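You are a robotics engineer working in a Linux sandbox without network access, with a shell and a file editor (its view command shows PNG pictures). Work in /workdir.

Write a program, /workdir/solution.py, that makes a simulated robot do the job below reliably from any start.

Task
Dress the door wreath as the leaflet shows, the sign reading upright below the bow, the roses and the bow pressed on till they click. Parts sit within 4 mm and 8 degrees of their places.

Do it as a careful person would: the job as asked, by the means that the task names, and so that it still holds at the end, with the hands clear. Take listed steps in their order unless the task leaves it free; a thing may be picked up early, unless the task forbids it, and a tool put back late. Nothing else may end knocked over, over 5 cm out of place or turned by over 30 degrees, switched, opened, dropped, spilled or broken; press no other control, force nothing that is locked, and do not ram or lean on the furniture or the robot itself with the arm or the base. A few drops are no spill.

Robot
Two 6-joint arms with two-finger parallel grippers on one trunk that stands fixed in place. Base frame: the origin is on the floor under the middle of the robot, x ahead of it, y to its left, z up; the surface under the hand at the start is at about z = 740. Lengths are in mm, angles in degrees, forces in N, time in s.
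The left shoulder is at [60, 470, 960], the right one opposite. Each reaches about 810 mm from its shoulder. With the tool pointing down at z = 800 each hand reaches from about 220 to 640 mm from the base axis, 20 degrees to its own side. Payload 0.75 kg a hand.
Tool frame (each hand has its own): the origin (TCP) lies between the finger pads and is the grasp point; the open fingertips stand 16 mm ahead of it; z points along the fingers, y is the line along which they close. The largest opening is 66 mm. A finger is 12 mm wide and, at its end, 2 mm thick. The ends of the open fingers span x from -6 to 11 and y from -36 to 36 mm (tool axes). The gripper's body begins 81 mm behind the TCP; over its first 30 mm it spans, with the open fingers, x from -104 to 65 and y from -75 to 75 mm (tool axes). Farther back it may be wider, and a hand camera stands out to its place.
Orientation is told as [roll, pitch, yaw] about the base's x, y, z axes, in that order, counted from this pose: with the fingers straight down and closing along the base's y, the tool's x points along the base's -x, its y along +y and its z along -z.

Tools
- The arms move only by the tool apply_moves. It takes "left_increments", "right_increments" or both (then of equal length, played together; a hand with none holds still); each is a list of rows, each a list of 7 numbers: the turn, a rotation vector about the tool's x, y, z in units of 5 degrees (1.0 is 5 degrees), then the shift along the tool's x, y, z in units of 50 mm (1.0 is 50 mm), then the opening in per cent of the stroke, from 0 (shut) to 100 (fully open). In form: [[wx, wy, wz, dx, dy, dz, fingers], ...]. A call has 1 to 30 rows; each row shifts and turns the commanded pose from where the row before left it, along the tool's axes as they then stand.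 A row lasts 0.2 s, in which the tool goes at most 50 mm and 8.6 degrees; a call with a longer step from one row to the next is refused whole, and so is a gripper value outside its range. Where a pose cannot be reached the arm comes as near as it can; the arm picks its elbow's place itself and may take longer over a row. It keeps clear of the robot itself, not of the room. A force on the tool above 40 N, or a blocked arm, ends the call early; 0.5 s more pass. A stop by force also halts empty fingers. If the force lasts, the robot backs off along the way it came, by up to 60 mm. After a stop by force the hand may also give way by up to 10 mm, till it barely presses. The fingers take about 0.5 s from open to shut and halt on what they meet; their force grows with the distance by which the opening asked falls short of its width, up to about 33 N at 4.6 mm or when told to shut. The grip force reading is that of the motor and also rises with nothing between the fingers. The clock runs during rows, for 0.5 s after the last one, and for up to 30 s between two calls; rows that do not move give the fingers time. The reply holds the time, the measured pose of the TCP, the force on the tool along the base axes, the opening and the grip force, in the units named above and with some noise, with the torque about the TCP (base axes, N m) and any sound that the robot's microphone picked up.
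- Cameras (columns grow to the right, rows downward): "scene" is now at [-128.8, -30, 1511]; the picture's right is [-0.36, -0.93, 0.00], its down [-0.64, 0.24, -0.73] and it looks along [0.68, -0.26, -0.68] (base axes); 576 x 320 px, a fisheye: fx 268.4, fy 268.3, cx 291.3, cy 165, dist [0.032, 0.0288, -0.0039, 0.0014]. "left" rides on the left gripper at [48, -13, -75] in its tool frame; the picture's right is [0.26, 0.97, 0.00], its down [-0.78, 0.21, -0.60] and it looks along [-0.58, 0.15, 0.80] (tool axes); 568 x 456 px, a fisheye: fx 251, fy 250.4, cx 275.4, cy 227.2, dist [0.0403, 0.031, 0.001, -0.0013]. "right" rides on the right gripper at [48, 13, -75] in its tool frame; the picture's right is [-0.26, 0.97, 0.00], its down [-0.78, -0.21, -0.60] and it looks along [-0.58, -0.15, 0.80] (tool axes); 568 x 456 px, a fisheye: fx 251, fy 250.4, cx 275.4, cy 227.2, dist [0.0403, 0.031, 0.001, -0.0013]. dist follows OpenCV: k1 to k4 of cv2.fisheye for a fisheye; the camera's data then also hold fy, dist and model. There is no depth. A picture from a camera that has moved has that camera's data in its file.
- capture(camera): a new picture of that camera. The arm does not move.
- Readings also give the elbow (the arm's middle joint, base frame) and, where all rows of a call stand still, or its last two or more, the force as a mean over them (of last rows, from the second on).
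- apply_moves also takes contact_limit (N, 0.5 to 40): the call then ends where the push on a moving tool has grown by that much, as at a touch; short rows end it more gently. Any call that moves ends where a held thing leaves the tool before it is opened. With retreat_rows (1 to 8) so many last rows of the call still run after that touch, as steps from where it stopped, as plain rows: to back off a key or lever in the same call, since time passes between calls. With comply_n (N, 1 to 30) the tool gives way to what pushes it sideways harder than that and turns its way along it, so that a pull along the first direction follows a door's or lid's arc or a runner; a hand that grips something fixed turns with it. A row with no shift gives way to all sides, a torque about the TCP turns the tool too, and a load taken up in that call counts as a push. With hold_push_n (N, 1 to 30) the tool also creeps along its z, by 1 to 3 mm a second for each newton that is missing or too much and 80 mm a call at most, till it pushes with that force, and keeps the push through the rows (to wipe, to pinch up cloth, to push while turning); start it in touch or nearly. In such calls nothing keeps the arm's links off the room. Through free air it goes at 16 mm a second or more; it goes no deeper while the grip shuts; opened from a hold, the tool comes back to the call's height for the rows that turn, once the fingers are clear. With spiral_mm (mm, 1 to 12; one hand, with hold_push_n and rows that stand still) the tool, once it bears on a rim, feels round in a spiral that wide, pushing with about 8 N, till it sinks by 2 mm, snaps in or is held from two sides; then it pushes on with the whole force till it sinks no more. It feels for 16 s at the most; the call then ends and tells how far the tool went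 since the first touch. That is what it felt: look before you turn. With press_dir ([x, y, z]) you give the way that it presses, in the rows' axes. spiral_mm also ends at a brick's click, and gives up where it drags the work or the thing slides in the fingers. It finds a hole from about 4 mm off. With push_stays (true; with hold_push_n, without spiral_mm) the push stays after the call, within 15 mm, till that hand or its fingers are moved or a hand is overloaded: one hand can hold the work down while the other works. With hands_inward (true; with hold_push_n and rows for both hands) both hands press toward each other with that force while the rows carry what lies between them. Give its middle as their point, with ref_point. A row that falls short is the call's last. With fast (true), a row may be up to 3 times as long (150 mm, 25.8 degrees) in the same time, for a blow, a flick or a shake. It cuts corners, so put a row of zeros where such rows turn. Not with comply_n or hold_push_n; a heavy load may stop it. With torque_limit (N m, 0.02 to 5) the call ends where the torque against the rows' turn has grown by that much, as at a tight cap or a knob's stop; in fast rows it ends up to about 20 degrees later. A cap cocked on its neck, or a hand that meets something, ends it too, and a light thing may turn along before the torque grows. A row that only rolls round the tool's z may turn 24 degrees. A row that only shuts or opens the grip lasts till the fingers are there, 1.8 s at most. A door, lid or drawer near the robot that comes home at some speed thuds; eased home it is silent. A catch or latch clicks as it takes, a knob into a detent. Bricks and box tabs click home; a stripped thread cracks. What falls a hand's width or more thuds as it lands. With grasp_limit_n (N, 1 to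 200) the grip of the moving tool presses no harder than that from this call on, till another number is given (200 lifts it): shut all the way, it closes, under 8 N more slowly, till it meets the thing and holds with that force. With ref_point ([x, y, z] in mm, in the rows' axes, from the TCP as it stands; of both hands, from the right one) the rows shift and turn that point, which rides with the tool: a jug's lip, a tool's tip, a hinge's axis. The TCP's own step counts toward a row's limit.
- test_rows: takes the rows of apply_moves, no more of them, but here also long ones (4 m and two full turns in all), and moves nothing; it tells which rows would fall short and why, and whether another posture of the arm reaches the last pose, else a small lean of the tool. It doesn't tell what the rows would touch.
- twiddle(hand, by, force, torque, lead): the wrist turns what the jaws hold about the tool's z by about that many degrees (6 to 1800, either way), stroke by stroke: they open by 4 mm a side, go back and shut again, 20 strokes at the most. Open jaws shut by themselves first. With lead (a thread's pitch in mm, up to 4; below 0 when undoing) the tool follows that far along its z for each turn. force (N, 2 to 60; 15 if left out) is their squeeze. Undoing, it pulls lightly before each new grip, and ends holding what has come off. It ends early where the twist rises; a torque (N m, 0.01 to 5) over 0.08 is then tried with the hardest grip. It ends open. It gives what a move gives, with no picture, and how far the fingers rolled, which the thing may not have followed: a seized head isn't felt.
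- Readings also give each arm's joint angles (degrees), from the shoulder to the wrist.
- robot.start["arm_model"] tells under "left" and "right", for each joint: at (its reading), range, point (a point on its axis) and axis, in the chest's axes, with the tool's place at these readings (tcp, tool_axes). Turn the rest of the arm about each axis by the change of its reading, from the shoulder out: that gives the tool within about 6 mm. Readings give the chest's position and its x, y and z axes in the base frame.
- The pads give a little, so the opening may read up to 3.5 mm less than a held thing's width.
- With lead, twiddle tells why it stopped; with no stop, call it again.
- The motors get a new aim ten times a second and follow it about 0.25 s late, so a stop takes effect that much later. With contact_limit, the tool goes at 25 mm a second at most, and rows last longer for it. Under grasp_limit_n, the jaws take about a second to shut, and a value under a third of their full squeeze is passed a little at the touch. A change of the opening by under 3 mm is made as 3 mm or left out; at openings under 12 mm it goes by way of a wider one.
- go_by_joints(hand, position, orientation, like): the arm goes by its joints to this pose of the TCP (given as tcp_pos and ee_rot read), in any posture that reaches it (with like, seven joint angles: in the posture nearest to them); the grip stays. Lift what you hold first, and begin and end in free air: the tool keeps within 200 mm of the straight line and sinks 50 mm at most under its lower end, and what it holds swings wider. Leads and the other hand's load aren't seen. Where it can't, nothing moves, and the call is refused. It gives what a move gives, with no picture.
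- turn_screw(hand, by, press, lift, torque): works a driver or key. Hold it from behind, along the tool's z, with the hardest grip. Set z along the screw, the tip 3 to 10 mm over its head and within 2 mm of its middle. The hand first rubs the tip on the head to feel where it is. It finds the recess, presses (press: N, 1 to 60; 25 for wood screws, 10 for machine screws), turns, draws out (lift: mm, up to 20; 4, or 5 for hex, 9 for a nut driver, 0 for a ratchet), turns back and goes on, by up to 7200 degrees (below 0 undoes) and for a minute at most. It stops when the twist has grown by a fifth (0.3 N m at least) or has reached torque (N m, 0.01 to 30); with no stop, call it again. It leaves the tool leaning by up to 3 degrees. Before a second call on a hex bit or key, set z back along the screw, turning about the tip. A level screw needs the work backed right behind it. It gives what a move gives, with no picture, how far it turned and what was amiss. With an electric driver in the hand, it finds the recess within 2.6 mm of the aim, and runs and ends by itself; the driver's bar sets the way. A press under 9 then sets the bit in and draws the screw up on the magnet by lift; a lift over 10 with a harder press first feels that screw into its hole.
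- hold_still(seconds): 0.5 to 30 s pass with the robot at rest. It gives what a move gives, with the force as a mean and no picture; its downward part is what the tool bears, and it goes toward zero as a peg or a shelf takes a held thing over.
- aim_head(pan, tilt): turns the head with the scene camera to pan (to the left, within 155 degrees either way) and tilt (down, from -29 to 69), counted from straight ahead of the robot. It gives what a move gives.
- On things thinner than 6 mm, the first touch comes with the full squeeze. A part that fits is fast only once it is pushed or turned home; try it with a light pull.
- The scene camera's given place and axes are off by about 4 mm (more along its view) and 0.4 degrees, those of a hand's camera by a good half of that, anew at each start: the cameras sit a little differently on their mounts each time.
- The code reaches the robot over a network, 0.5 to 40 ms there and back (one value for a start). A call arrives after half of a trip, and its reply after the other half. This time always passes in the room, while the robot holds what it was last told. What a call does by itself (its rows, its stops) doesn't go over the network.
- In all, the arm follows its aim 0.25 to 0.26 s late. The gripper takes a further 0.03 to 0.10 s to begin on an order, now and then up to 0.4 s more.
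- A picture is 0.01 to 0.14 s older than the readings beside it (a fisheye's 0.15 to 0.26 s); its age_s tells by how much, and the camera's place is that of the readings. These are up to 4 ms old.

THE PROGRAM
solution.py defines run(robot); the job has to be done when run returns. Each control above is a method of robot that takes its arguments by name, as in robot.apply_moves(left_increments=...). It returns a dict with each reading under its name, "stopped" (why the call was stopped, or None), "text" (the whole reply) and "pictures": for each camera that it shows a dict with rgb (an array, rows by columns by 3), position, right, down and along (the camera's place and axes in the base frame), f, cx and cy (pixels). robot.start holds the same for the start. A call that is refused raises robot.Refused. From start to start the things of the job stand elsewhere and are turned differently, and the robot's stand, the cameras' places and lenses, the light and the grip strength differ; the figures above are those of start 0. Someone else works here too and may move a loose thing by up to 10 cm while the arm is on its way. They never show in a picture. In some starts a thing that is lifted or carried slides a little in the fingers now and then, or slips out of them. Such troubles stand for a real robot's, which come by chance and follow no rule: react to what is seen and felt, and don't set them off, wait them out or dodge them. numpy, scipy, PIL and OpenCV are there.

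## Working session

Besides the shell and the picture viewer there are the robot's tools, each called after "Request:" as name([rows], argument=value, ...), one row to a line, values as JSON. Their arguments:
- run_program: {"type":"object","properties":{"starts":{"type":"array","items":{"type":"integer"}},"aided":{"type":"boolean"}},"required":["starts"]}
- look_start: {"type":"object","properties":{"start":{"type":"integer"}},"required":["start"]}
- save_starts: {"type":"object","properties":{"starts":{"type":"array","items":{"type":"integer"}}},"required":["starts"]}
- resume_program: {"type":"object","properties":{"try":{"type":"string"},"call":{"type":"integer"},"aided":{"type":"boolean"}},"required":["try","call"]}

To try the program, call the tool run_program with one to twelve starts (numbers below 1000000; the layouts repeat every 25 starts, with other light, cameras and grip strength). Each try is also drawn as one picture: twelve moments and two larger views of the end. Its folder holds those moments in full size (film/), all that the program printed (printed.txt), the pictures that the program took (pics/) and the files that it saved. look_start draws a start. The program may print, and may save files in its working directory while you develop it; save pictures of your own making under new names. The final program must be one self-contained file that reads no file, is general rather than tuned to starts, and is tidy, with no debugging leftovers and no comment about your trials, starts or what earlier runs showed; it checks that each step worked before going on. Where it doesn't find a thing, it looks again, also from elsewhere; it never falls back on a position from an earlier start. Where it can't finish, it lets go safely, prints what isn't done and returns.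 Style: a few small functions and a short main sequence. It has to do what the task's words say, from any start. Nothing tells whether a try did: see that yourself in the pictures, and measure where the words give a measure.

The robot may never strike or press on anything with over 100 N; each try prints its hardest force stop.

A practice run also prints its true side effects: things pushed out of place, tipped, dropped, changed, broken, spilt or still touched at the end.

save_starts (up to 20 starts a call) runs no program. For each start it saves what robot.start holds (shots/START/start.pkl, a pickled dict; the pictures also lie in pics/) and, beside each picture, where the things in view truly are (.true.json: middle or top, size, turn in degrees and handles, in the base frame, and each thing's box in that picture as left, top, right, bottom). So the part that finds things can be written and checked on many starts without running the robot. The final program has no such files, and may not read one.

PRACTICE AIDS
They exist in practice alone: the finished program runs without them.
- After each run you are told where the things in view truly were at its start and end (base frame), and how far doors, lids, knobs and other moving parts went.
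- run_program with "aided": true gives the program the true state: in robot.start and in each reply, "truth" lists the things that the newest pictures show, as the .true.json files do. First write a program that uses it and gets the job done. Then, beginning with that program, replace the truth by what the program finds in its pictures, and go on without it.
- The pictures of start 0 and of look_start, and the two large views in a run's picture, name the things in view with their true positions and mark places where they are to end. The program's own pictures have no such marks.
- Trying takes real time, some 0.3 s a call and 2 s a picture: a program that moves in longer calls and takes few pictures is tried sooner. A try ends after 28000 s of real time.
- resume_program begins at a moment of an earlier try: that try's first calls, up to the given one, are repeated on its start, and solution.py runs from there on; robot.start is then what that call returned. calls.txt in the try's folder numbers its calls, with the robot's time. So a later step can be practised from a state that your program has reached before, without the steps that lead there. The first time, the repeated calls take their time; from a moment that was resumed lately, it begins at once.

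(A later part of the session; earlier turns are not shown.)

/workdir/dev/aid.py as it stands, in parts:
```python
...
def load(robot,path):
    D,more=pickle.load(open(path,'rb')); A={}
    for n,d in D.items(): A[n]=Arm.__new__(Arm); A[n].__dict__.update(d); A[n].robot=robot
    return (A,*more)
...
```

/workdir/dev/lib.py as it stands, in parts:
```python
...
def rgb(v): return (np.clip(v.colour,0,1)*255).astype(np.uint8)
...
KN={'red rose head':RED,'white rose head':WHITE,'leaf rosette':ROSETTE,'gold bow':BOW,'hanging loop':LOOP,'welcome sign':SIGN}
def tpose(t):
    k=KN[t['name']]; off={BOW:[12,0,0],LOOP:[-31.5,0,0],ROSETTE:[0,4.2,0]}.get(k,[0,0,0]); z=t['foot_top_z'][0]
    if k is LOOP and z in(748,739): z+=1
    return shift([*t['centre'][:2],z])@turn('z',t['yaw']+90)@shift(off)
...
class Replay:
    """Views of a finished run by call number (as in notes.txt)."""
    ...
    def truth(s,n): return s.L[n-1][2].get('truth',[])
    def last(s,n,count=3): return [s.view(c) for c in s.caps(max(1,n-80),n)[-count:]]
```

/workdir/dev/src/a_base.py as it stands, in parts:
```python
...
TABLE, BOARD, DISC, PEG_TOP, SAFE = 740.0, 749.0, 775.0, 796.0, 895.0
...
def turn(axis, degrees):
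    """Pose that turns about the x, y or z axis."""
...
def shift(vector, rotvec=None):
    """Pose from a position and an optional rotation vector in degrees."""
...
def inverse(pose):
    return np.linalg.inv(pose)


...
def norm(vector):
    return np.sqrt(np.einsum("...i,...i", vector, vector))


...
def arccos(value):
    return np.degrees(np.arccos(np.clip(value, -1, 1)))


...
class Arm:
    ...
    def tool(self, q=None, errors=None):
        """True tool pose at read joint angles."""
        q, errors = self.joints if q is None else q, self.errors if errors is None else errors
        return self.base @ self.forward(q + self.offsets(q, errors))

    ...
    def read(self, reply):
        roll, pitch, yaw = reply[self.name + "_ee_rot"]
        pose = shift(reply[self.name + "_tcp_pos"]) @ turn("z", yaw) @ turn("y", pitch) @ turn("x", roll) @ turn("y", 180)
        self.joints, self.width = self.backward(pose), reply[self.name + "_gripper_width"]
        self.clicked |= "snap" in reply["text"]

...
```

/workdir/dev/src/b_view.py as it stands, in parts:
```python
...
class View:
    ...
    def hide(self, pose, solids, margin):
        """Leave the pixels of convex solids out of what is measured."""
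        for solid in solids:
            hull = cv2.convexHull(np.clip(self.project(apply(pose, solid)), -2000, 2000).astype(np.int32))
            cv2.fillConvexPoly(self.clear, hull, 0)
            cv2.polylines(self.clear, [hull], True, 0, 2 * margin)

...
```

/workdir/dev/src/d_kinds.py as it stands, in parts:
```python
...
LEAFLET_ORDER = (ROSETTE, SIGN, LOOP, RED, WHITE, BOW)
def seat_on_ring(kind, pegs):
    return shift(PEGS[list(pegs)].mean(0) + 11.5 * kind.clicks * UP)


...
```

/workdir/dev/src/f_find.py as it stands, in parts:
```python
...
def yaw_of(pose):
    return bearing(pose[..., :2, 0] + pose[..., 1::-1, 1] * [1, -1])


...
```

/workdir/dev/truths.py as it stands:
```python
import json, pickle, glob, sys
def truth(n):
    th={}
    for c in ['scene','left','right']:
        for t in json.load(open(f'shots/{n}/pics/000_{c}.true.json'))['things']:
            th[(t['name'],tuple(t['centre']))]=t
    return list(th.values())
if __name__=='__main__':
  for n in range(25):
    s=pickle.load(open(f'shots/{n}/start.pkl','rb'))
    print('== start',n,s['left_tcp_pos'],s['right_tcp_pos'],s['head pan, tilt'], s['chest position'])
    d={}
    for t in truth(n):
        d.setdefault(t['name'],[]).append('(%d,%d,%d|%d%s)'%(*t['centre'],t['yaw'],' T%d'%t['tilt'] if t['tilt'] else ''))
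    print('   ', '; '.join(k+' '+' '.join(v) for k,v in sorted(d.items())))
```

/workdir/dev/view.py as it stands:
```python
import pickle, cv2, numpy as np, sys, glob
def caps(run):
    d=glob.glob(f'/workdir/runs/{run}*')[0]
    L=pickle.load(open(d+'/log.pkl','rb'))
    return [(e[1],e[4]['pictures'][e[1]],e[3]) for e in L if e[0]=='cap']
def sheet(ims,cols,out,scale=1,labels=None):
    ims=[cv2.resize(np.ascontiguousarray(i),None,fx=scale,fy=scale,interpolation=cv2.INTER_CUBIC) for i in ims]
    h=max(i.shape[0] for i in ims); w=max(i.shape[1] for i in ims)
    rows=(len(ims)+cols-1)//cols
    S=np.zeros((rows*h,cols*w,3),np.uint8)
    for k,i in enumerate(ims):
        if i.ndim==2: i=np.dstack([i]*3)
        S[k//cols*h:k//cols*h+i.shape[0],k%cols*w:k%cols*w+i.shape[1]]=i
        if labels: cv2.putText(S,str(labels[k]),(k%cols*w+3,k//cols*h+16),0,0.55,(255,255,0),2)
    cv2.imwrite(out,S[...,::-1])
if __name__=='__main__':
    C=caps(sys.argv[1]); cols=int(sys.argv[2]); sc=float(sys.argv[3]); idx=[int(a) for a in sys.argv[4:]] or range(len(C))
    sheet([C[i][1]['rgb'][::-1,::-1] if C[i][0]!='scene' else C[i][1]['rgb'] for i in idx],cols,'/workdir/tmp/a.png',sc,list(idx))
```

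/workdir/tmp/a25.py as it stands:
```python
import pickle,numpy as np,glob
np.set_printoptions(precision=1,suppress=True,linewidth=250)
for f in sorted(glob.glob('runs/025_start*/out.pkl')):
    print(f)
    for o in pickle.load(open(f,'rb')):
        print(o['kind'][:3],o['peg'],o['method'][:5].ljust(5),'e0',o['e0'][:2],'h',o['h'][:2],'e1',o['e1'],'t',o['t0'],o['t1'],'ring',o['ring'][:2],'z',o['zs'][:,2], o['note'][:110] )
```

```bash
cd /workdir; python3 tmp/a25.py | grep -E "spira|runs" | cut -c1-170; python3 - <<'E'
import pickle
L=pickle.load(open('/workdir/runs/025_start7/log.pkl','rb'))
n=0
for i,(name,kw,r) in enumerate(L):
    if 'spiral_mm' in kw:
        n+=1
        print(i, round(r['time_s']-L[i-1][2]['time_s'],1), r['right_wrist_force'], r['left_wrist_force'])
        if n in (1,4,9): print(r['text'])
E
```

```text
runs/025_start0/out.pkl
whi 2 spira e0 [-1.  -2.7] h [-0.5 -0.4] e1 [-0.4  0.6  1.2] t 1 1 ring [ 5.6 -2.8] z [  2.7 -10.2] stopped in row 3 (right hand): it sank and bears again, or is held fro
whi 2 spira e0 [-2.7 -0.5] h [0.5 0.2] e1 [ 0.3 -0.4  1.2] t 2 2 ring [-2.  -0.8] z [  0.7 -11.7] Nonethe right tool went since the first touch: [0.4, -1.2, -0.2]
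red 1 spira e0 [ 2.  -1.4] h [-0.2  0.2] e1 [ 0.4 -1.1  1.7] t 1 1 ring [-0.7 -0.7] z [ 4.1 -8.9] stopped in row 3 (right hand): it sank and bears again, or is held from 
red 1 spira e0 [-2.2  2.8] h [ 0.6 -0.3] e1 [-0.1  0.3  0.7] t 2 1 ring [ 1.3 -0.7] z [ 2.5 -8.9] Nonethe right tool went since the first touch: [0.6, -0.1, -0.3]
whi 4 spira e0 [-1.1 -0.6] h [0.4 0.2] e1 [0.9 1.  1.2] t 0 1 ring [0.6 4.7] z [ 0.8 -7.6] Nonethe right tool went since the first touch: [-4.9, 3.8, -0.1]
whi 4 spira e0 [ -3.6 -13.9] h [-0.4  0.1] e1 [ -1.1 -20.3 -11.8] t 2 3 ring [0. 0.] z [  1.5 -16.7] stopped in row 3 (right hand): it sank and bears again, or is held fr
red 7 spira e0 [ 3.9 -0.6] h [-0.1 -0.1] e1 [ 1.3 -0.1  0.7] t 1 0 ring [3.1 0.2] z [ 0.6 -8.3] stopped in row 3 (right hand): it sank and bears again, or is held from tw
red 7 spira e0 [-0.9  0.3] h [-0.1  0. ] e1 [-1.   0.6  1.7] t 1 1 ring [ 2.3 -0.7] z [-0.8 -8.4] Nonethe right tool went since the first touch: [1.5, 0.5, 0.1]
whi 6 spira e0 [-0.9 -0.7] h [-0.1 -0. ] e1 [-0.1  0.7  1.2] t 1 1 ring [-1.   1.4] z [ 0.1 -8.9] Nonethe right tool went since the first touch: [-1.9, 2.3, -0.1]
whi 6 spira e0 [-0.7 -1.5] h [-0.3 -0.2] e1 [ 0.7 -0.6  1.2] t 1 1 ring [-0.2  3.1] z [-2.5 -8.9] Nonethe right tool went since the first touch: [-2.2, 2.2, -0.1]
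red 3 spira e0 [ 1.9 -1.3] h [-0.   0.2] e1 [ 0.  -0.8  0.7] t 0 0 ring [ 5.5 -0.5] z [ -1.  -11.3] stopped in row 3 (right hand): it sank and bears again, or is held fro
red 3 spira e0 [0.8 0.3] h [-0.3 -0.4] e1 [ 0.5 -0.3  0.7] t 1 1 ring [ 1.8 -1. ] z [  0.3 -13. ] Nonethe right tool went since the first touch: [0.7, 0.0, -0.1]
runs/025_start7/out.pkl
whi 2 spira e0 [ 0.2 -1.6] h [-0.2 -0.2] e1 [ 0.5 -0.   1.2] t 0 0 ring [ 2.1 -0.2] z [  1.4 -10. ] Nonethe right tool went since the first touch: [0.3, -0.2, -0.1]
whi 2 spira e0 [ 0.7 -2.4] h [ 0.2 -0.5] e1 [ 0.5 -0.9  1.2] t 2 0 ring [ 2.1 -1. ] z [  2.7 -10.4] Nonethe right tool went since the first touch: [0.6, -0.2, -0.2]
red 1 spira e0 [2.8 0.1] h [ 0.4 -0.3] e1 [0.4 1.2 1.7] t 1 1 ring [3.8 0.6] z [-1.2 -8.2] stopped in row 3 (right hand): it sank and bears again, or is held from two sid
red 1 spira e0 [ 2.6 -2.3] h [-0.5 -0.2] e1 [ 0.2 -0.2  1.7] t 2 1 ring [ 3.4 -1.1] z [-2.3 -8.1] stopped in row 3 (right hand): it sank and bears again, or is held from 
whi 4 spira e0 [ 0.8 -0.7] h [ 0.3 -0.4] e1 [-0.7  0.3  1.2] t 1 1 ring [ 2.7 -0.9] z [ 0.6 -7.2] Nonethe right tool went since the first touch: [0.8, -0.3, 0.0]
whi 4 spira e0 [0.3 0. ] h [ 0.1 -0.7] e1 [ 0.4 -0.7  1.2] t 1 1 ring [ 1.3 -0.4] z [-1.5 -6.9] Nonethe right tool went since the first touch: [0.7, -0.1, -0.1]
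red 7 spira e0 [-0.2 -1.6] h [ 0.1 -0.4] e1 [-0.1  0.8  0.7] t 1 0 ring [ 1.4 -1.4] z [  0.1 -10.1] Nonethe right tool went since the first touch: [0.7, -0.4, 0.0]
red 7 spira e0 [-0.1  1.4] h [-0.1 -0.2] e1 [0.5 0.5 0.7] t 1 0 ring [3.5 0.7] z [  0.1 -12.4] Nonethe right tool went since the first touch: [1.3, 0.5, -4.8]
whi 6 spira e0 [ 3.8 -2.7] h [-0.2 -0.2] e1 [ 19.4   2.5 -12.8] t 1 22 ring [-9.9 -1.5] z [  0.7 -22.6] stopped in row 3 (right hand): it sank and bears again, or is held
red 3 spira e0 [2.1 1.9] h [0.1 0.5] e1 [ 0.3 -0.3  1.7] t 1 1 ring [3.3 0.1] z [ 1.  -9.9] stopped in row 3 (right hand): it sank and bears again, or is held from two si
red 3 spira e0 [-2.  -2.1] h [-0.3  0.3] e1 [-0.4 -0.8  1.7] t 2 2 ring [ 2.6 -0.9] z [  0.6 -11.1] Nonethe right tool went since the first touch: [0.5, -0.1, -0.3]
runs/025_start9/out.pkl
whi 2 spira e0 [-3.3 -2.3] h [ 0.2 -0.1] e1 [-0.1  0.2  1.2] t 0 0 ring [-1.9 -0.6] z [  2.3 -11.6] Nonethe right tool went since the first touch: [0.5, 0.0, -0.3]
whi 2 spira e0 [-2.8  0.5] h [ 0.3 -0.1] e1 [-1.4 -1.5  1.2] t 3 3 ring [-1.5  0.5] z [ 0.1 -8.7] Nonethe right tool went since the first touch: [0.7, -0.6, -0.8]
red 1 spira e0 [1.7 0.4] h [-0.4  0.6] e1 [0.6 0.4 1.7] t 0 1 ring [ 2.8 -0.3] z [-1.  -8.2] stopped in row 3 (right hand): it sank and bears again, or is held from two s
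red 1 spira e0 [ 3.6 -0.6] h [ 0.4 -0.1] e1 [0.6 0.4 0.7] t 0 0 ring [ 3.5 -1. ] z [ 1.8 -7.4] Nonethe right tool went since the first touch: [0.5, -0.1, -0.1]
whi 4 spira e0 [-0.8  1.2] h [-0.1 -0.2] e1 [0.4 0.7 1.2] t 1 0 ring [0.9 0.5] z [-0.1 -8.2] Nonethe right tool went since the first touch: [-0.5, 1.3, -0.3]
whi 4 spira e0 [ 0.9 -0.1] h [ 0.4 -0.1] e1 [ 0.1 -0.7  1.2] t 5 2 ring [-1.3 -3.2] z [-0.1 -7.5] Nonethe right tool went since the first touch: [1.0, -5.6, -0.4]
red 7 spira e0 [-1.8  1. ] h [-0.2 -0.7] e1 [-0.9  0.2  1.7] t 1 1 ring [ 3.2 -1. ] z [  2.4 -10. ] Nonethe right tool went since the first touch: [0.9, -0.7, -0.2]
red 7 spira e0 [0.3 2.1] h [-0.6 -0. ] e1 [ 0.5 -0.1  0.7] t 2 1 ring [1.4 0.1] z [ -0. -12.] Nonethe right tool went since the first touch: [1.0, -0.3, -0.5]
whi 6 spira e0 [-0.6 -1.1] h [ 0.5 -0.5] e1 [0.3 1.  1.2] t 1 1 ring [-0.4 -2.6] z [ 0.6 -8.7] Nonethe right tool went since the first touch: [1.5, -0.6, -0.2]
whi 6 spira e0 [  5.1 -11.9] h [ 0. -0.] e1 [  9.3 -18.8 -12.8] t 4 3 ring [-2.   1.9] z [ -0.2 -25.5] stopped in row 3 (right hand): it sank and bears again, or is held 
red 3 spira e0 [-1.6  0.8] h [0.1 0.1] e1 [-0.  -0.2  1.7] t 1 1 ring [-0.6 -0.6] z [  1. -11.] Nonethe right tool went since the first touch: [0.5, -0.5, -0.2]
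red 3 spira e0 [-2.4 -1.3] h [ 0.3 -0.6] e1 [-1.1  0.   0.7] t 3 1 ring [-0.1 -1.5] z [  1.6 -13.3] Nonethe right tool went since the first touch: [0.4, 0.0, -0.3]
241 18.1 [-6.1, -11.2, 6.9] [0.0, 0.4, 0.6]
time_s: 317.5
left_tcp_pos: [430.6, 545.8, 985.1]
left_ee_rot: [0.8, 0.1, 13.4]
left_wrist_force: [0.0, 0.4, 0.6]
left_mean force: [0.34, 0.04, -0.06]
left_wrist_torque: [0.02, 0.02, -0.01]
left_gripper_width: 24.6
left_grip_force: 0.1
left_joint angles: [-11.2, 5.2, 0.0, 97.9, -0.8, 77.0, 2.3]
left_elbow: [145.1, 487.1, 1253.0]
right_tcp_pos: [435.3, 131.8, 822.8]
right_ee_rot: [-1.8, -41.7, 58.4]
right_wrist_force: [-6.1, -11.2, 6.9]
right_mean force: [-0.06, 0.2, 7.25]
right_wrist_torque: [0.18, -0.11, -0.01]
right_gripper_width: 44.8
right_grip_force: 33.1
right_joint angles: [58.6, 60.0, 0.0, 46.8, -3.8, 31.7, 3.4]
right_elbow: [211.2, -223.1, 1059.0]
right joints allow a turn about the tool's z of: [170.0, -170.0]
the right tool went since the first touch: [0.3, -0.2, -0.1]
chest position: [0.1, -0.1, 959.9]
chest axes: [[1.0, 0.0, 0.0001], [0.0, 1.0, 0.0001], [-0.0001, -0.0001, 1.0]]
head pan, tilt: [0.0, 47.9]
307 17.9 [-0.4, -0.7, 5.8] [-0.5, -1.0, 0.2]
434 2.7 [1.3, 2.0, 2.3] [0.1, -0.3, -0.1]
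486 2.4 [1.7, 1.6, 2.0] [-0.1, -0.4, 0.0]
time_s: 577.4
left_tcp_pos: [427.2, 545.3, 989.2]
left_ee_rot: [0.7, 0.1, 13.9]
left_wrist_force: [-0.1, -0.4, 0.0]
left_mean force: [0.04, 0.2, -0.12]
left_wrist_torque: [0.02, -0.03, -0.01]
left_gripper_width: 44.6
left_grip_force: 0.0
left_joint angles: [-11.2, 4.5, 0.0, 98.1, -0.8, 77.6, 2.9]
left_elbow: [140.9, 486.1, 1253.9]
right_tcp_pos: [501.7, 86.6, 824.7]
right_ee_rot: [-1.0, -40.7, 53.3]
right_wrist_force: [1.7, 1.6, 2.0]
right_mean force: [-7.17, -8.92, 4.94]
right_wrist_torque: [-0.1, 0.03, -0.01]
right_gripper_width: 51.2
right_grip_force: 32.8
right_joint angles: [51.5, 60.7, 0.0, 44.5, 0.3, 34.1, -1.7]
right_elbow: [241.1, -242.0, 1055.1]
right joints allow a turn about the tool's z of: [170.0, -170.0]
the right tool went since the first touch: [0.6, 1.5, -5.3]
chest position: [0.1, -0.1, 959.9]
chest axes: [[1.0, 0.0, 0.0001], [0.0, 1.0, 0.0], [-0.0001, 0.0, 1.0]]
head pan, tilt: [0.0, 47.9]
stopped in row 3 (right hand): it sank and bears again, or is held from two sides; the commanded pose is now the measured one
607 17.7 [-5.1, -9.9, 4.8] [0.7, 0.2, -1.3]
659 17.5 [-1.4, -1.0, 7.4] [0.3, 0.8, 0.4]
777 17.9 [-2.4, -1.9, 6.5] [0.4, -0.3, 0.5]
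825 17.9 [-9.4, -6.7, 6.8] [0.1, 0.3, -0.1]
954 12.6 [1.2, 2.1, 2.9] [0.4, 0.1, 0.1]
time_s: 1130.7
left_tcp_pos: [423.0, 543.8, 998.6]
left_ee_rot: [0.7, -1.3, 13.8]
left_wrist_force: [0.4, 0.1, 0.1]
left_mean force: [0.18, 0.04, -0.12]
left_wrist_torque: [0.0, 0.0, 0.0]
left_gripper_width: 64.6
left_grip_force: 0.1
left_joint angles: [-11.1, 2.3, 0.0, 99.1, -0.8, 77.4, 2.8]
left_elbow: [130.0, 484.0, 1257.1]
right_tcp_pos: [413.2, -73.5, 806.5]
right_ee_rot: [-0.3, -11.1, 50.9]
right_wrist_force: [1.2, 2.1, 2.9]
right_mean force: [-0.92, -0.99, 6.69]
right_wrist_torque: [-0.14, 0.1, -0.06]
right_gripper_width: 44.8
right_grip_force: 32.8
right_joint angles: [48.2, 38.9, 0.0, 81.9, 0.4, 48.1, -3.0]
right_elbow: [216.0, -294.8, 1155.9]
right joints allow a turn about the tool's z of: [170.0, -170.0]
the right tool went since the first touch: [2.6, 6.6, -22.8]
chest position: [0.1, -0.1, 959.9]
chest axes: [[1.0, 0.0, 0.0001], [0.0, 1.0, 0.0], [-0.0001, 0.0, 1.0]]
head pan, tilt: [0.0, 47.9]
stopped in row 3 (right hand): it sank and bears again, or is held from two sides; the commanded pose is now the measured one
1055 3.4 [2.5, 3.4, 3.9] [0.2, 0.7, 0.3]
1115 18.3 [-0.8, -2.2, 7.1] [-0.5, 0.2, 0.2]
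```

```bash
cd /workdir; tail -1 runs/024_start*/notes.txt | grep real; cat dev/n.sh dev/show.py dev/lib.py; grep -n "aim" runs/024_start5/notes.txt | cut -c1-170 | head -40
```

```text
#!/bin/bash
# usage: n.sh run start from to [regex]
awk -v a=$3 -v b=$4 'match($0,/^\[[0-9]+\]/){n=substr($0,2,RLENGTH-2)+0} n>=a&&n<=b' /workdir/runs/$(printf %03d $1)_start$2/notes.txt | tr -s ' ' | sed 's/\[ /[/g; s/ \]/]/g; s/hanging loop/loop/; s/leaf rosette/rosette/; s/\. / /g; s/\.\]/]/g' | grep -E "${5:-.}" | cut -c1-${W:-170}
import sys,cv2,glob,numpy as np
sys.path.insert(0,'/workdir/dev')
from view import sheet
ims=[]; d=None
for a in sys.argv[1:]:
    if '_' in a: r,s=a.split('_'); d=glob.glob(f'/workdir/runs/{int(r):03d}_start{s}')[0]; continue
    lo,*hi=a.split('-')
    for i in range(int(lo),int((hi or [lo])[0])+1):
        im=cv2.imread(f'{d}/draw/{i}.jpg')
        if im is not None: ims.append(im[...,::-1])
sheet(ims,min(6,len(ims)),'/workdir/tmp/a.png')
import sys, glob, pickle, time
sys.path.insert(0,'/workdir/dev')
for f in sorted(glob.glob('/workdir/dev/src/[a-w]_*.py')): exec(compile(open(f).read(),f,'exec'))
TRACE=lambda *a,**k:None
from view import sheet
from truths import truth as truth0
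np.set_printoptions(precision=2,suppress=True,linewidth=220)
class Rb:
    def __init__(s,start): s.start=start
def shot(n): return pickle.load(open(f'/workdir/shots/{n}/start.pkl','rb'))
def rgb(v): return (np.clip(v.colour,0,1)*255).astype(np.uint8)
def crop(view,c,half,solids=(),n=300,gamma=1,solids2=()):
    eye=view.pose[:3,3]; d=np.asarray(c,float)-eye; D=norm(d); d/=D
    r=np.cross(d,[0,0,1.]); r/=norm(r); u=np.cross(r,d); a=np.linspace(-half,half,n)
    uv=view.project(c+a[None,:,None]*r-a[:,None,None]*u).astype(np.float32)
    im=cv2.remap(rgb(view),uv,None,cv2.INTER_CUBIC)
    if gamma!=1: im=(255*(im/255.)**gamma).astype(np.uint8)
    for S,col in((solids,(0,255,255)),(solids2,(255,0,255))):
      if len(S):
        P,N,_=outline(view.project,S,3.0); ok=sample(view.clear,view.project(P))[0]>.9; Q=P-eye; Q=Q*(D/(Q@d))[:,None]
        for x,y,o in zip(Q@r,Q@u,ok): cv2.circle(im,(int(round((x+half)/(2*half)*(n-1))),int(round((half-y)/(2*half)*(n-1)))),1 if o else 0,col,-1)
    return im
def mkview(im,pose,focus,centre,dist,hand=None):
    v=View(dict(rgb=im,f=focus[0],fy=focus[1],cx=centre[0],cy=centre[1],dist=list(dist),position=pose[:3,3],right=pose[:3,0],down=pose[:3,1],along=pose[:3,2]))
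    if hand is not None: v.name,v.tool=hand[:2]; v.hide(v.tool,finger_solids(hand[2]),6)
    return v
def data(n,tag='020'):
    o=pickle.load(open(f'/workdir/runs/{tag}_start{n}/views.pkl','rb'))
    return dict(scene=mkview(*o['scene'][0]),truth=o['scene'][1],survey=[mkview(*p) for p,_ in o['survey']],close=[(t,[mkview(*p) for p,_ in V],[x for _,x in V]) for t,V in o['close']])
def runlog(tag): return pickle.load(open(glob.glob(f'/workdir/runs/{tag}')[0]+'/log.pkl','rb'))
def u8(x): return (np.clip(x,0,1)*255).astype(np.uint8)
KN={'red rose head':RED,'white rose head':WHITE,'leaf rosette':ROSETTE,'gold bow':BOW,'hanging loop':LOOP,'welcome sign':SIGN}
def tpose(t):
    k=KN[t['name']]; off={BOW:[12,0,0],LOOP:[-31.5,0,0],ROSETTE:[0,4.2,0]}.get(k,[0,0,0]); z=t['foot_top_z'][0]
    if k is LOOP and z in(748,739): z+=1
    return shift([*t['centre'][:2],z])@turn('z',t['yaw']+90)@shift(off)
def data2(n,tag='021'):
    o=pickle.load(open(f'/workdir/runs/{tag}_start{n}/views.pkl','rb'))
    T={}
    for a,V in o['survey'].items():
        for p,tr in V:
            for t in tr: T[t['name'],tuple(t['centre'])]=t
    return dict(scene=mkview(*o['scene'][0]),truth=list(T.values()),survey={a:[mkview(*p) for p,_ in V] for a,V in o['survey'].items()},close=[(t,V) for t,V in o['close']],cal=o['cal'],start=o['start'])
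def tboard(n):
    b=[t for t in truth0(n%25) if 'board' in t['name']][0]; return shift(b['centre'])@turn('z',b['yaw']+90)
import json, os
class Replay:
    """Views of a finished run by call number (as in notes.txt)."""
    def __init__(s,run,start):
        s.d=glob.glob(f'/workdir/runs/{run:03d}_start{start}')[0]; s.L=pickle.load(open(s.d+'/log.pkl','rb'))
        F=sorted((f for f in glob.glob(s.d+'/pics/*.png') if '/000_' not in f),key=lambda f:int(os.path.basename(f).split('_')[0]))
        s.files=dict(zip(s.caps(1,99999),F))
        s.arms={a:Arm(Rb(shot(0)),a) for a in('left','right')}
        if os.path.exists(s.d+'/cal.pkl'):
            for a,(e,b,m) in pickle.load(open(s.d+'/cal.pkl','rb')).items(): s.arms[a].errors,s.arms[a].base,s.arms[a].mount=e,b,m
        else:
            for h in pickle.load(open(s.d+'/hand.pkl','rb')): s.arms[h['hand'][0][0][5][0]].errors=h['errors']
            for a,arm in s.arms.items():
                n=[n for n in s.caps(1,200) if s.L[n-1][1]['camera']==a][0]; arm.read(s.L[n-2][2]); arm.mount=inverse(arm.forward(arm.joints))@camera_pose(s.pic(n,a))
    def pic(s,n,a):
        f=s.files[n][:-4]; p=json.load(open(f+'.json')); p['rgb']=cv2.imread(f+'.png')[...,::-1]; return p
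    def caps(s,a,b): return [n for n in range(a,min(b,len(s.L))+1) if s.L[n-1][0]=='capture']
    def view(s,n):
        a=s.L[n-1][1]['camera']
        if a=='scene': return View(s.pic(n,a))
        s.arms[a].read(s.L[n-2][2]); return View(s.pic(n,a),s.arms[a])
    def truth(s,n): return s.L[n-1][2].get('truth',[])
    def last(s,n,count=3): return [s.view(c) for c in s.caps(max(1,n-80),n)[-count:]]
23:[184] aim 0.56 [ 0.1 -0.1  0.1] ringerr [-2.6  5.2] 1.0 parterr [-1.   4.1  0.9] T 0 yaw 1 #12
41:[263] aim 0.55 [ 0.1  0.1 -0.3] ringerr [-1.9  3.5] 1.1 parterr [-1.   5.2  1.8] T 1 yaw 1 #26
56:[317] aim 0.59 [-0.1 -0.2  0.2] ringerr [-2.7  4. ] 1.1 parterr [-1.5  4.3  2.8] T 1 yaw 0 #36
70:[363] aim 0.58 [-0.1 -0.1  0.1] ringerr [-2.5  4.1] 0.9 parterr [-1.3  4.2  1.9] T 0 yaw 1 #46
88:[443] aim 0.63 [0.  0.3 0.4] ringerr [-2.8  4.4] 0.8 parterr [-3.8  5.4  0.7] T 1 yaw 1 #60
102:[494] aim 0.56 [-0.2  0.3 -0.2] ringerr [-2.4  5.4] 0.6 parterr [-3.6  5.2  1.6] T 1 yaw 1 #70
121:[573] aim 0.6 [-0.2  0.1  0.1] ringerr [-2.   3.9] 0.8 parterr [-3.2  6.1  1.9] T 0 yaw 1 #84
135:[617] aim 0.62 [-0.2  0.1  0.1] ringerr [-1.7  4.7] 1.0 parterr [-3.4  6.2  1.8] T 1 yaw 1 #94
153:[699] aim 0.55 [-0.2  0.  -0. ] ringerr [-1.5  4.3] 0.6 parterr [-2.3  6.9  2.1] T 1 yaw 0 #108
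172:[782] aim 0.48 [-0.3 -0.2  0.6] ringerr [-2.5  4.4] 0.5 parterr [-3.3  5.4  3.9] T 2 yaw 1 #122
190:[864] aim 0.35 [ 0.4 -0.3  0.5] ringerr [-2.2  4.5] 1.0 parterr [-2.5  5.1  2. ] T 1 yaw 1 #136
194:[871] aim 0.33 [0.3 0.1 0.1] ringerr [-1.8  4.5] 1.0 parterr [-2.9  5.4  2. ] T 0 yaw 1 #138
198:[887] aim 0.29 [0.3 0.6 0.2] ringerr [-2.8  4.4] -0.2 parterr [-2.2  5.8  2.2] T 1 yaw 1 #140
202:[895] aim 0.35 [0.7 1.2 0.1] ringerr [-1.5  4.8] 0.4 parterr [-2.   6.1  1.7] T 2 yaw 1 #142
223:[975] aim 0.33 [-0.6  0.   0.3] ringerr [-3.3  4.4] 0.5 parterr [-3.4  4.1  1.3] T 1 yaw 1 #156
245:[1064] aim 0.3 [-1.  -0.3  0.2] ringerr [-2.2  4.6] 0.5 parterr [-1.1  6.4  1.3] T 1 yaw 2 #170
265:[1148] aim 0.33 [-0.5 -0.5  0.6] ringerr [-2.6  4.3] 0.7 parterr [-0.9  5.1  2.2] T 5 yaw 3 #184
285:[1232] aim 0.21 [1.4 2.8 1. ] ringerr [-2.6  7.9] -0.7 parterr [-3.4  5.   0.7] T 1 yaw 1 #198
289:[1240] aim 0.21 [ 1.4  0.3 -0. ] ringerr [-2.9  8.4] -1.1 parterr [-3.4  5.2  2. ] T 4 yaw 1 #200
293:[1248] aim 0.22 [1.2 0.4 0.1] ringerr [-2.4  8.8] -1.5 parterr [-3.1  5.6  4.2] T 7 yaw 1 #202
312:[1330] aim 0.62 [ 0.2 -0.3 -0.1] ringerr [-2.1  5.1] 0.4 parterr [-2.   4.2  1.8] T 2 yaw -1 #216
332:[1409] aim 0.0 [0. 0. 0.] ringerr [-2.2  5.4] 0.5 parterr [-1.1  4.7  2. ] T 0 yaw -2 #230
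353:[1501] aim 0.19 [0.2 0.3 0.1] ringerr [-1.8  6.2] 0.2 parterr [-4.2 10.1 22.3] T 21 yaw -21 #245
362:[1515] aim 0.0 [0. 0. 0.] ringerr [-1.8  5.2] 0.2 parterr [-3.8  6.4 14.7] T 21 yaw 5 #247
367:[1522] aim 0.0 [0. 0. 0.] ringerr [-3.6  5.2] 1.3 parterr [-2.   5.9 16. ] T 24 yaw 6 #250
377:[1539] aim 0.0 [0. 0. 0.] ringerr [-3.7  8.2] 0.4 parterr [-2.   5.9 16.1] T 24 yaw 5 #253
387:[1556] aim 0.0 [0. 0. 0.] ringerr [-2.9  7.2] 0.3 parterr [-2.3  6.7 16.6] T 24 yaw 5 #256
392:[1565] aim 0.0 [0. 0. 0.] ringerr [-5.1  7.5] 0.3 parterr [-1.8  6.9 15.9] T 24 yaw 5 #259
399:[1576] aim 0.0 [0. 0. 0.] ringerr [-3.3  9.2] 1.5 parterr [-3.   6.7 16.3] T 24 yaw 5 #262
423:[1666] aim 0.26 [ 0.6 -0.6  0. ] ringerr [-2.8  4.3] 0.2 parterr [-1.8  5.8  3.3] T 2 yaw 2 #274
427:[1675] aim 0.15 [ 0.7 -0.2  0. ] ringerr [-2.1  4.1] 0.2 parterr [-1.7  5.3  1.8] T 0 yaw 1 #276
431:[1683] aim 0.09 [ 0.2 -0.1  0. ] ringerr [-1.9  4.1] 0.2 parterr [-1.1  7.5  7.1] T 8 yaw 2 #278
436:[1690] aim 0.0 [0. 0. 0.] ringerr [-2.6  3.9] 0.4 parterr [-1.6  7.7  8.1] T 10 yaw 2 #281
441:[1697] aim 0.12 [-0.5 -0.1 -0. ] ringerr [-2.1  4.3] 0.5 parterr [-0.9  7.7  7.7] T 10 yaw 1 #284
446:[1704] aim 0.12 [-0.5 -0.1 -0. ] ringerr [-2.1  4.5] 0.5 parterr [-1.7  6.9  4.8] T 5 yaw 1 #287
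451:[1715] aim 0.0 [0. 0. 0.] ringerr [-2.8  4.1] 0.4 parterr [-1.6  7.5  6.1] T 6 yaw 1 #290
475:[1801] aim 0.28 [ 0.7 -0.3 -0.1] ringerr [-2.9  5.5] 0.5 parterr [-1.5  4.8  2.1] T 1 yaw 2 #302tail: option used in invalid context -- 1
```

```bash
cd /workdir; grep -h "real time" runs/024_start*/notes.txt; cat > tmp/v1.py <<'E'
exec(open('/workdir/dev/lib.py').read())
ims=[]
for run,st,calls in [(24,5,[864,1064,1232,1330,1409,1666])]:
    R=Replay(run,st)
    for c in calls:
        for v in R.last(c,2): ims.append(cv2.resize(rgb(v),None,fx=.75,fy=.75,interpolation=cv2.INTER_AREA))
sheet(ims,4,'/workdir/tmp/a.png')
E
python3 tmp/v1.py
```

```text
[1856] real time 1279.3639922142029 cpu 133.706149376 pictures 368
[2631] real time 1694.7091324329376 cpu 151.998282984 pictures 486
[1074] real time 905.4361519813538 cpu 166.718822097 pictures 232
[1671] real time 1293.2176370620728 cpu 221.340347254 pictures 360
[1392] real time 1046.1226198673248 cpu 132.587954253 pictures 289
[1836] real time 1303.1359610557556 cpu 137.728761031 pictures 367
```

View /workdir/tmp/a.png

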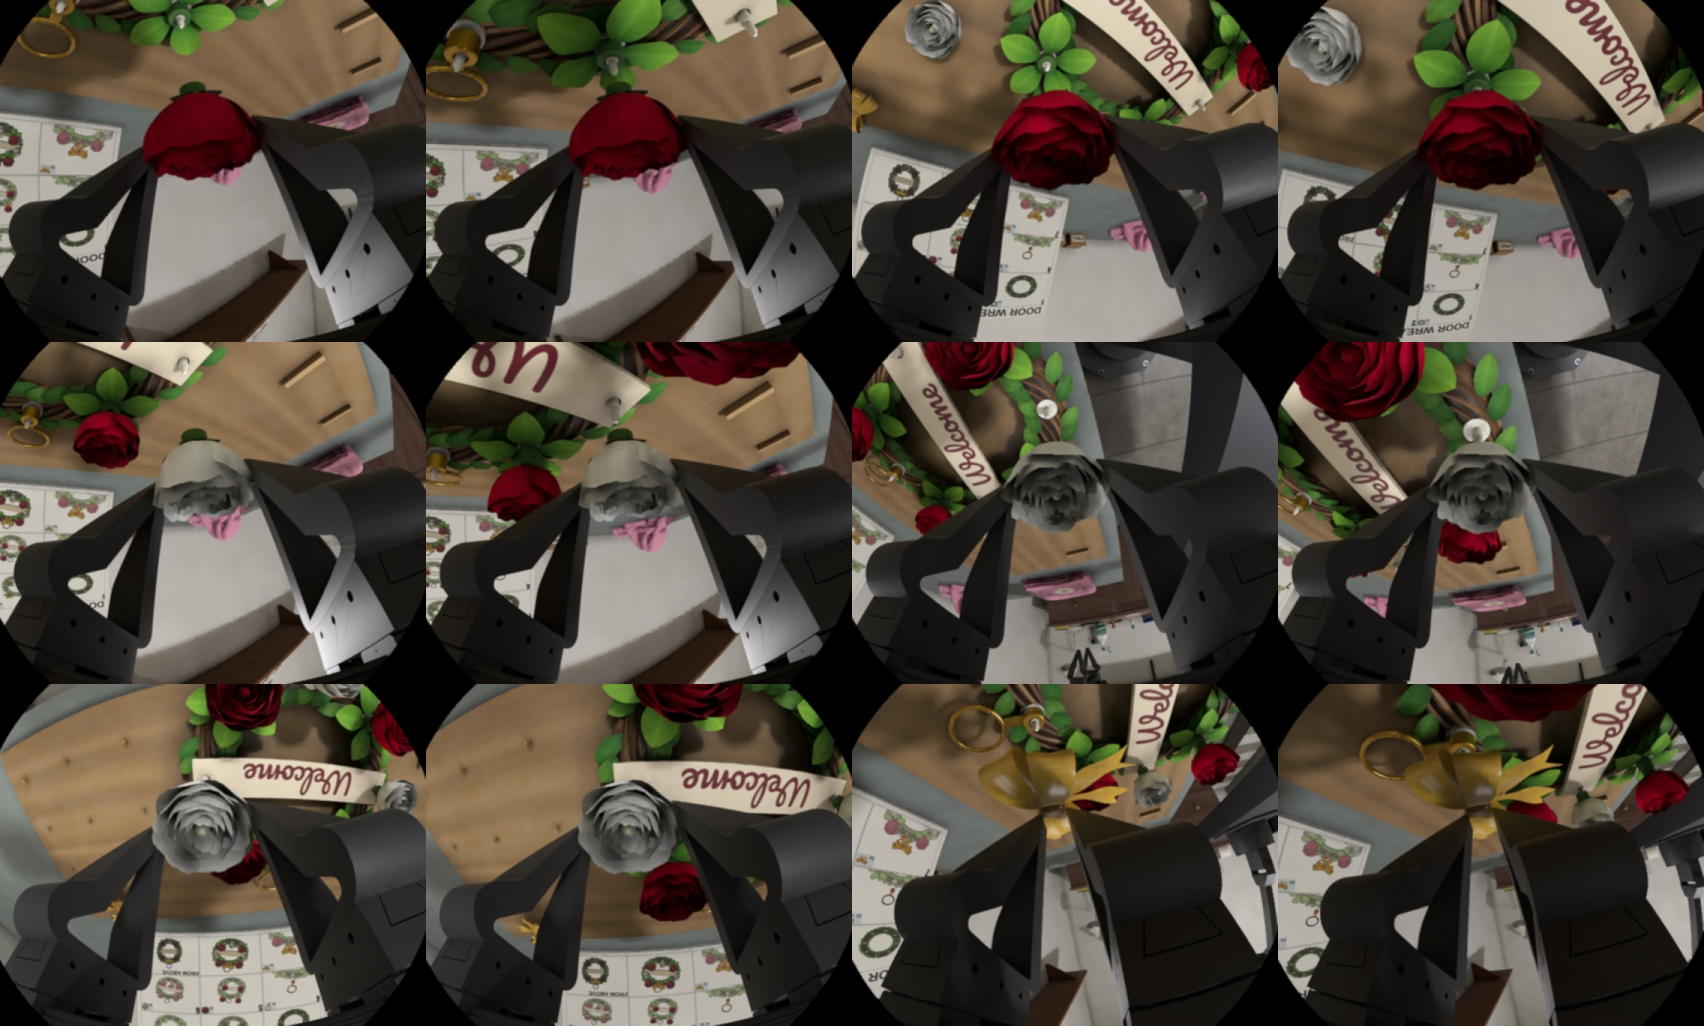

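```bash
cd /workdir; W=200 dev/n.sh 24 5 1180 1262; cat > tmp/aimdata.py <<'E'
exec(open('/workdir/dev/lib.py').read())
import re
def nums(s): return [float(x) for x in re.findall(r'-?\d+\.?\d*(?:e-?\d+)?',s)]
ORDER=[(k,p) for k in LEAFLET_ORDER for p in k.seats]
out=[]
for run,st in [(24,0),(24,1),(24,5),(24,2),(24,12),(23,0),(23,13),(23,16),(23,21),(23,5),(23,8)]:
    R=Replay(run,st); cur=None; ring=None; first=False; ringbefore=None
    for l in open(R.d+'/notes.txt'):
        m=re.match(r'\[(\d+)\] (\w+) (.*)',l)
        if not m: continue
        n,w,rest=int(m[1]),m[2],m[3]
        if w=='reach':
            k=[k for k in LEAFLET_ORDER if rest.startswith(k.name)][0]; cur=(k,tuple(int(x) for x in nums(rest[rest.index('('):rest.index(')')])))
        if w=='ring':
            v=nums(rest); ringbefore=ring; ring=shift(v[1:4])@turn('z',v[4]); 
        if w=='goal': first=True
        if w=='aim' and first and 'parterr' in rest and cur:
            first=False
            pe=np.array(nums(rest[rest.index('parterr'):])[:3]); T=R.truth(n); tr=[t for t in T if 'vine' in t['name']]
            c=[t for t in T if KN.get(t['name']) is cur[0] and t['foot_top_z'][0]>790]
            if not tr or not c: continue
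            TR=shift([*tr[0]['centre'][:2],DISC])@turn('z',tr[0]['yaw']+90); TR=TR@turn('z',45*np.rint((yaw_of(ring)-yaw_of(TR))/45))
            seat=TR@seat_on_ring(*cur); t=min(c,key=lambda t:norm(tpose(t)[:2,3]-seat[:2,3]))
            if t['tilt']>6: continue
            V=R.last(n,2); part=shift(pe)@tpose(t); held=inverse(V[1].tool)@part
            for v in V: v.hide(v.tool@held,cur[0].solids,4); v.layers={}
            out.append(dict(tag=f'{run}_{st}:{n}',idx=ORDER.index(cur),V=[(rgb(v),v.pose,v.focus,v.centre,v.dist,(v.clear>.5)) for v in V],ring=ringbefore,want=seat[:3,3]+pe,tilt=arccos(-V[1].tool[2,2])))
pickle.dump(out,open('tmp/aimdata.pkl','wb')); print(len(out))
E
time python3 tmp/aimdata.py
```

```text
[1195] ring 0.69 [423.5 24.1 775.5] -4.2 [0 0.3 0.6] ringerr [-1.5 5.1] 0.8 #189
[1195] note right [('bow', 631, -273, 0.9), ('whi', 370, -237, 0.93), ('whi', 418, -411, 0.84), ('whi', 499, -150, 0.84)]
[1209] inspect white rose 0.55 [495.9 -150.6 749.9] 0 -1 parterr [-0.1 5.4 0.9] T 0 yaw 0 #192
[1209] plan white rose 1 right 3.6
[1216] last look white rose 0.38 [-0.6 0.1 -0.3] parterr [-0.7 5.5 0.6] T 0 yaw 0 #193
[1222] grab white rose 45.1 [-0 0.1 -0.9] [47.6 42.5 89.8 -57.6 42.6 105.5]
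[1225] in_hand white rose 0.32 [-0.1 -0.6 -0.2] [0.7 0.1 -0.7] #194
[1225] goal 0 2.3
[1229] in_hand white rose 0.34 [-0 -0.7 -0.2] [0.6 0.1 -0.6] #195
[1229] ring 0.62 [423.4 23.9 775.9] -4.3 [-0.1 -0.1 0.4] ringerr [-1.6 4.9] 0.7 #196
[1232] in_hand white rose 0.33 [-0.1 -0.7 -0.1] [0.6 0.1 -0.6] #197
[1232] aim 0.21 [1.4 2.8 1] ringerr [-2.6 7.9] -0.7 parterr [-3.4 5 0.7] T 1 yaw 1 #198
[1235] hover [-0.5 0.4 14.5] [60 59 45 -12 38 22] TRUE [1.3 3.4 15.5] tilt 1 yaw -2
[1236] sink 5.76
[1240] in_hand white rose 0.31 [-0 -0.5 -0] [0.4 0.1 -0.4] #199
[1240] aim 0.21 [1.4 0.3 -0] ringerr [-2.9 8.4] -1.1 parterr [-3.4 5.2 2] T 4 yaw 1 #200
[1243] hover [-0.4 0.7 14.7] [60 60 43 -12 39 22] TRUE [4.3 5.4 14.5] tilt 3 yaw -2
[1244] sink 6.43
[1248] in_hand white rose 0.28 [0 -0.3 0.1] [0.2 0.1 -0.2] #201
[1248] aim 0.22 [1.2 0.4 0.1] ringerr [-2.4 8.8] -1.5 parterr [-3.1 5.6 4.2] T 7 yaw 1 #202
[1253] hover [-0 -0.2 14.5] [60 59 46 -14 38 24] TRUE [1.3 1.4 13.5] tilt 7 yaw -3
[1254] sink 2.07
[1255] >> ['heard: snap'] None
[1255] press 10 True [-1.3 -1.7 -2.4]
74
real	0m7.868s
user	0m6.666s
sys	0m1.271s
```

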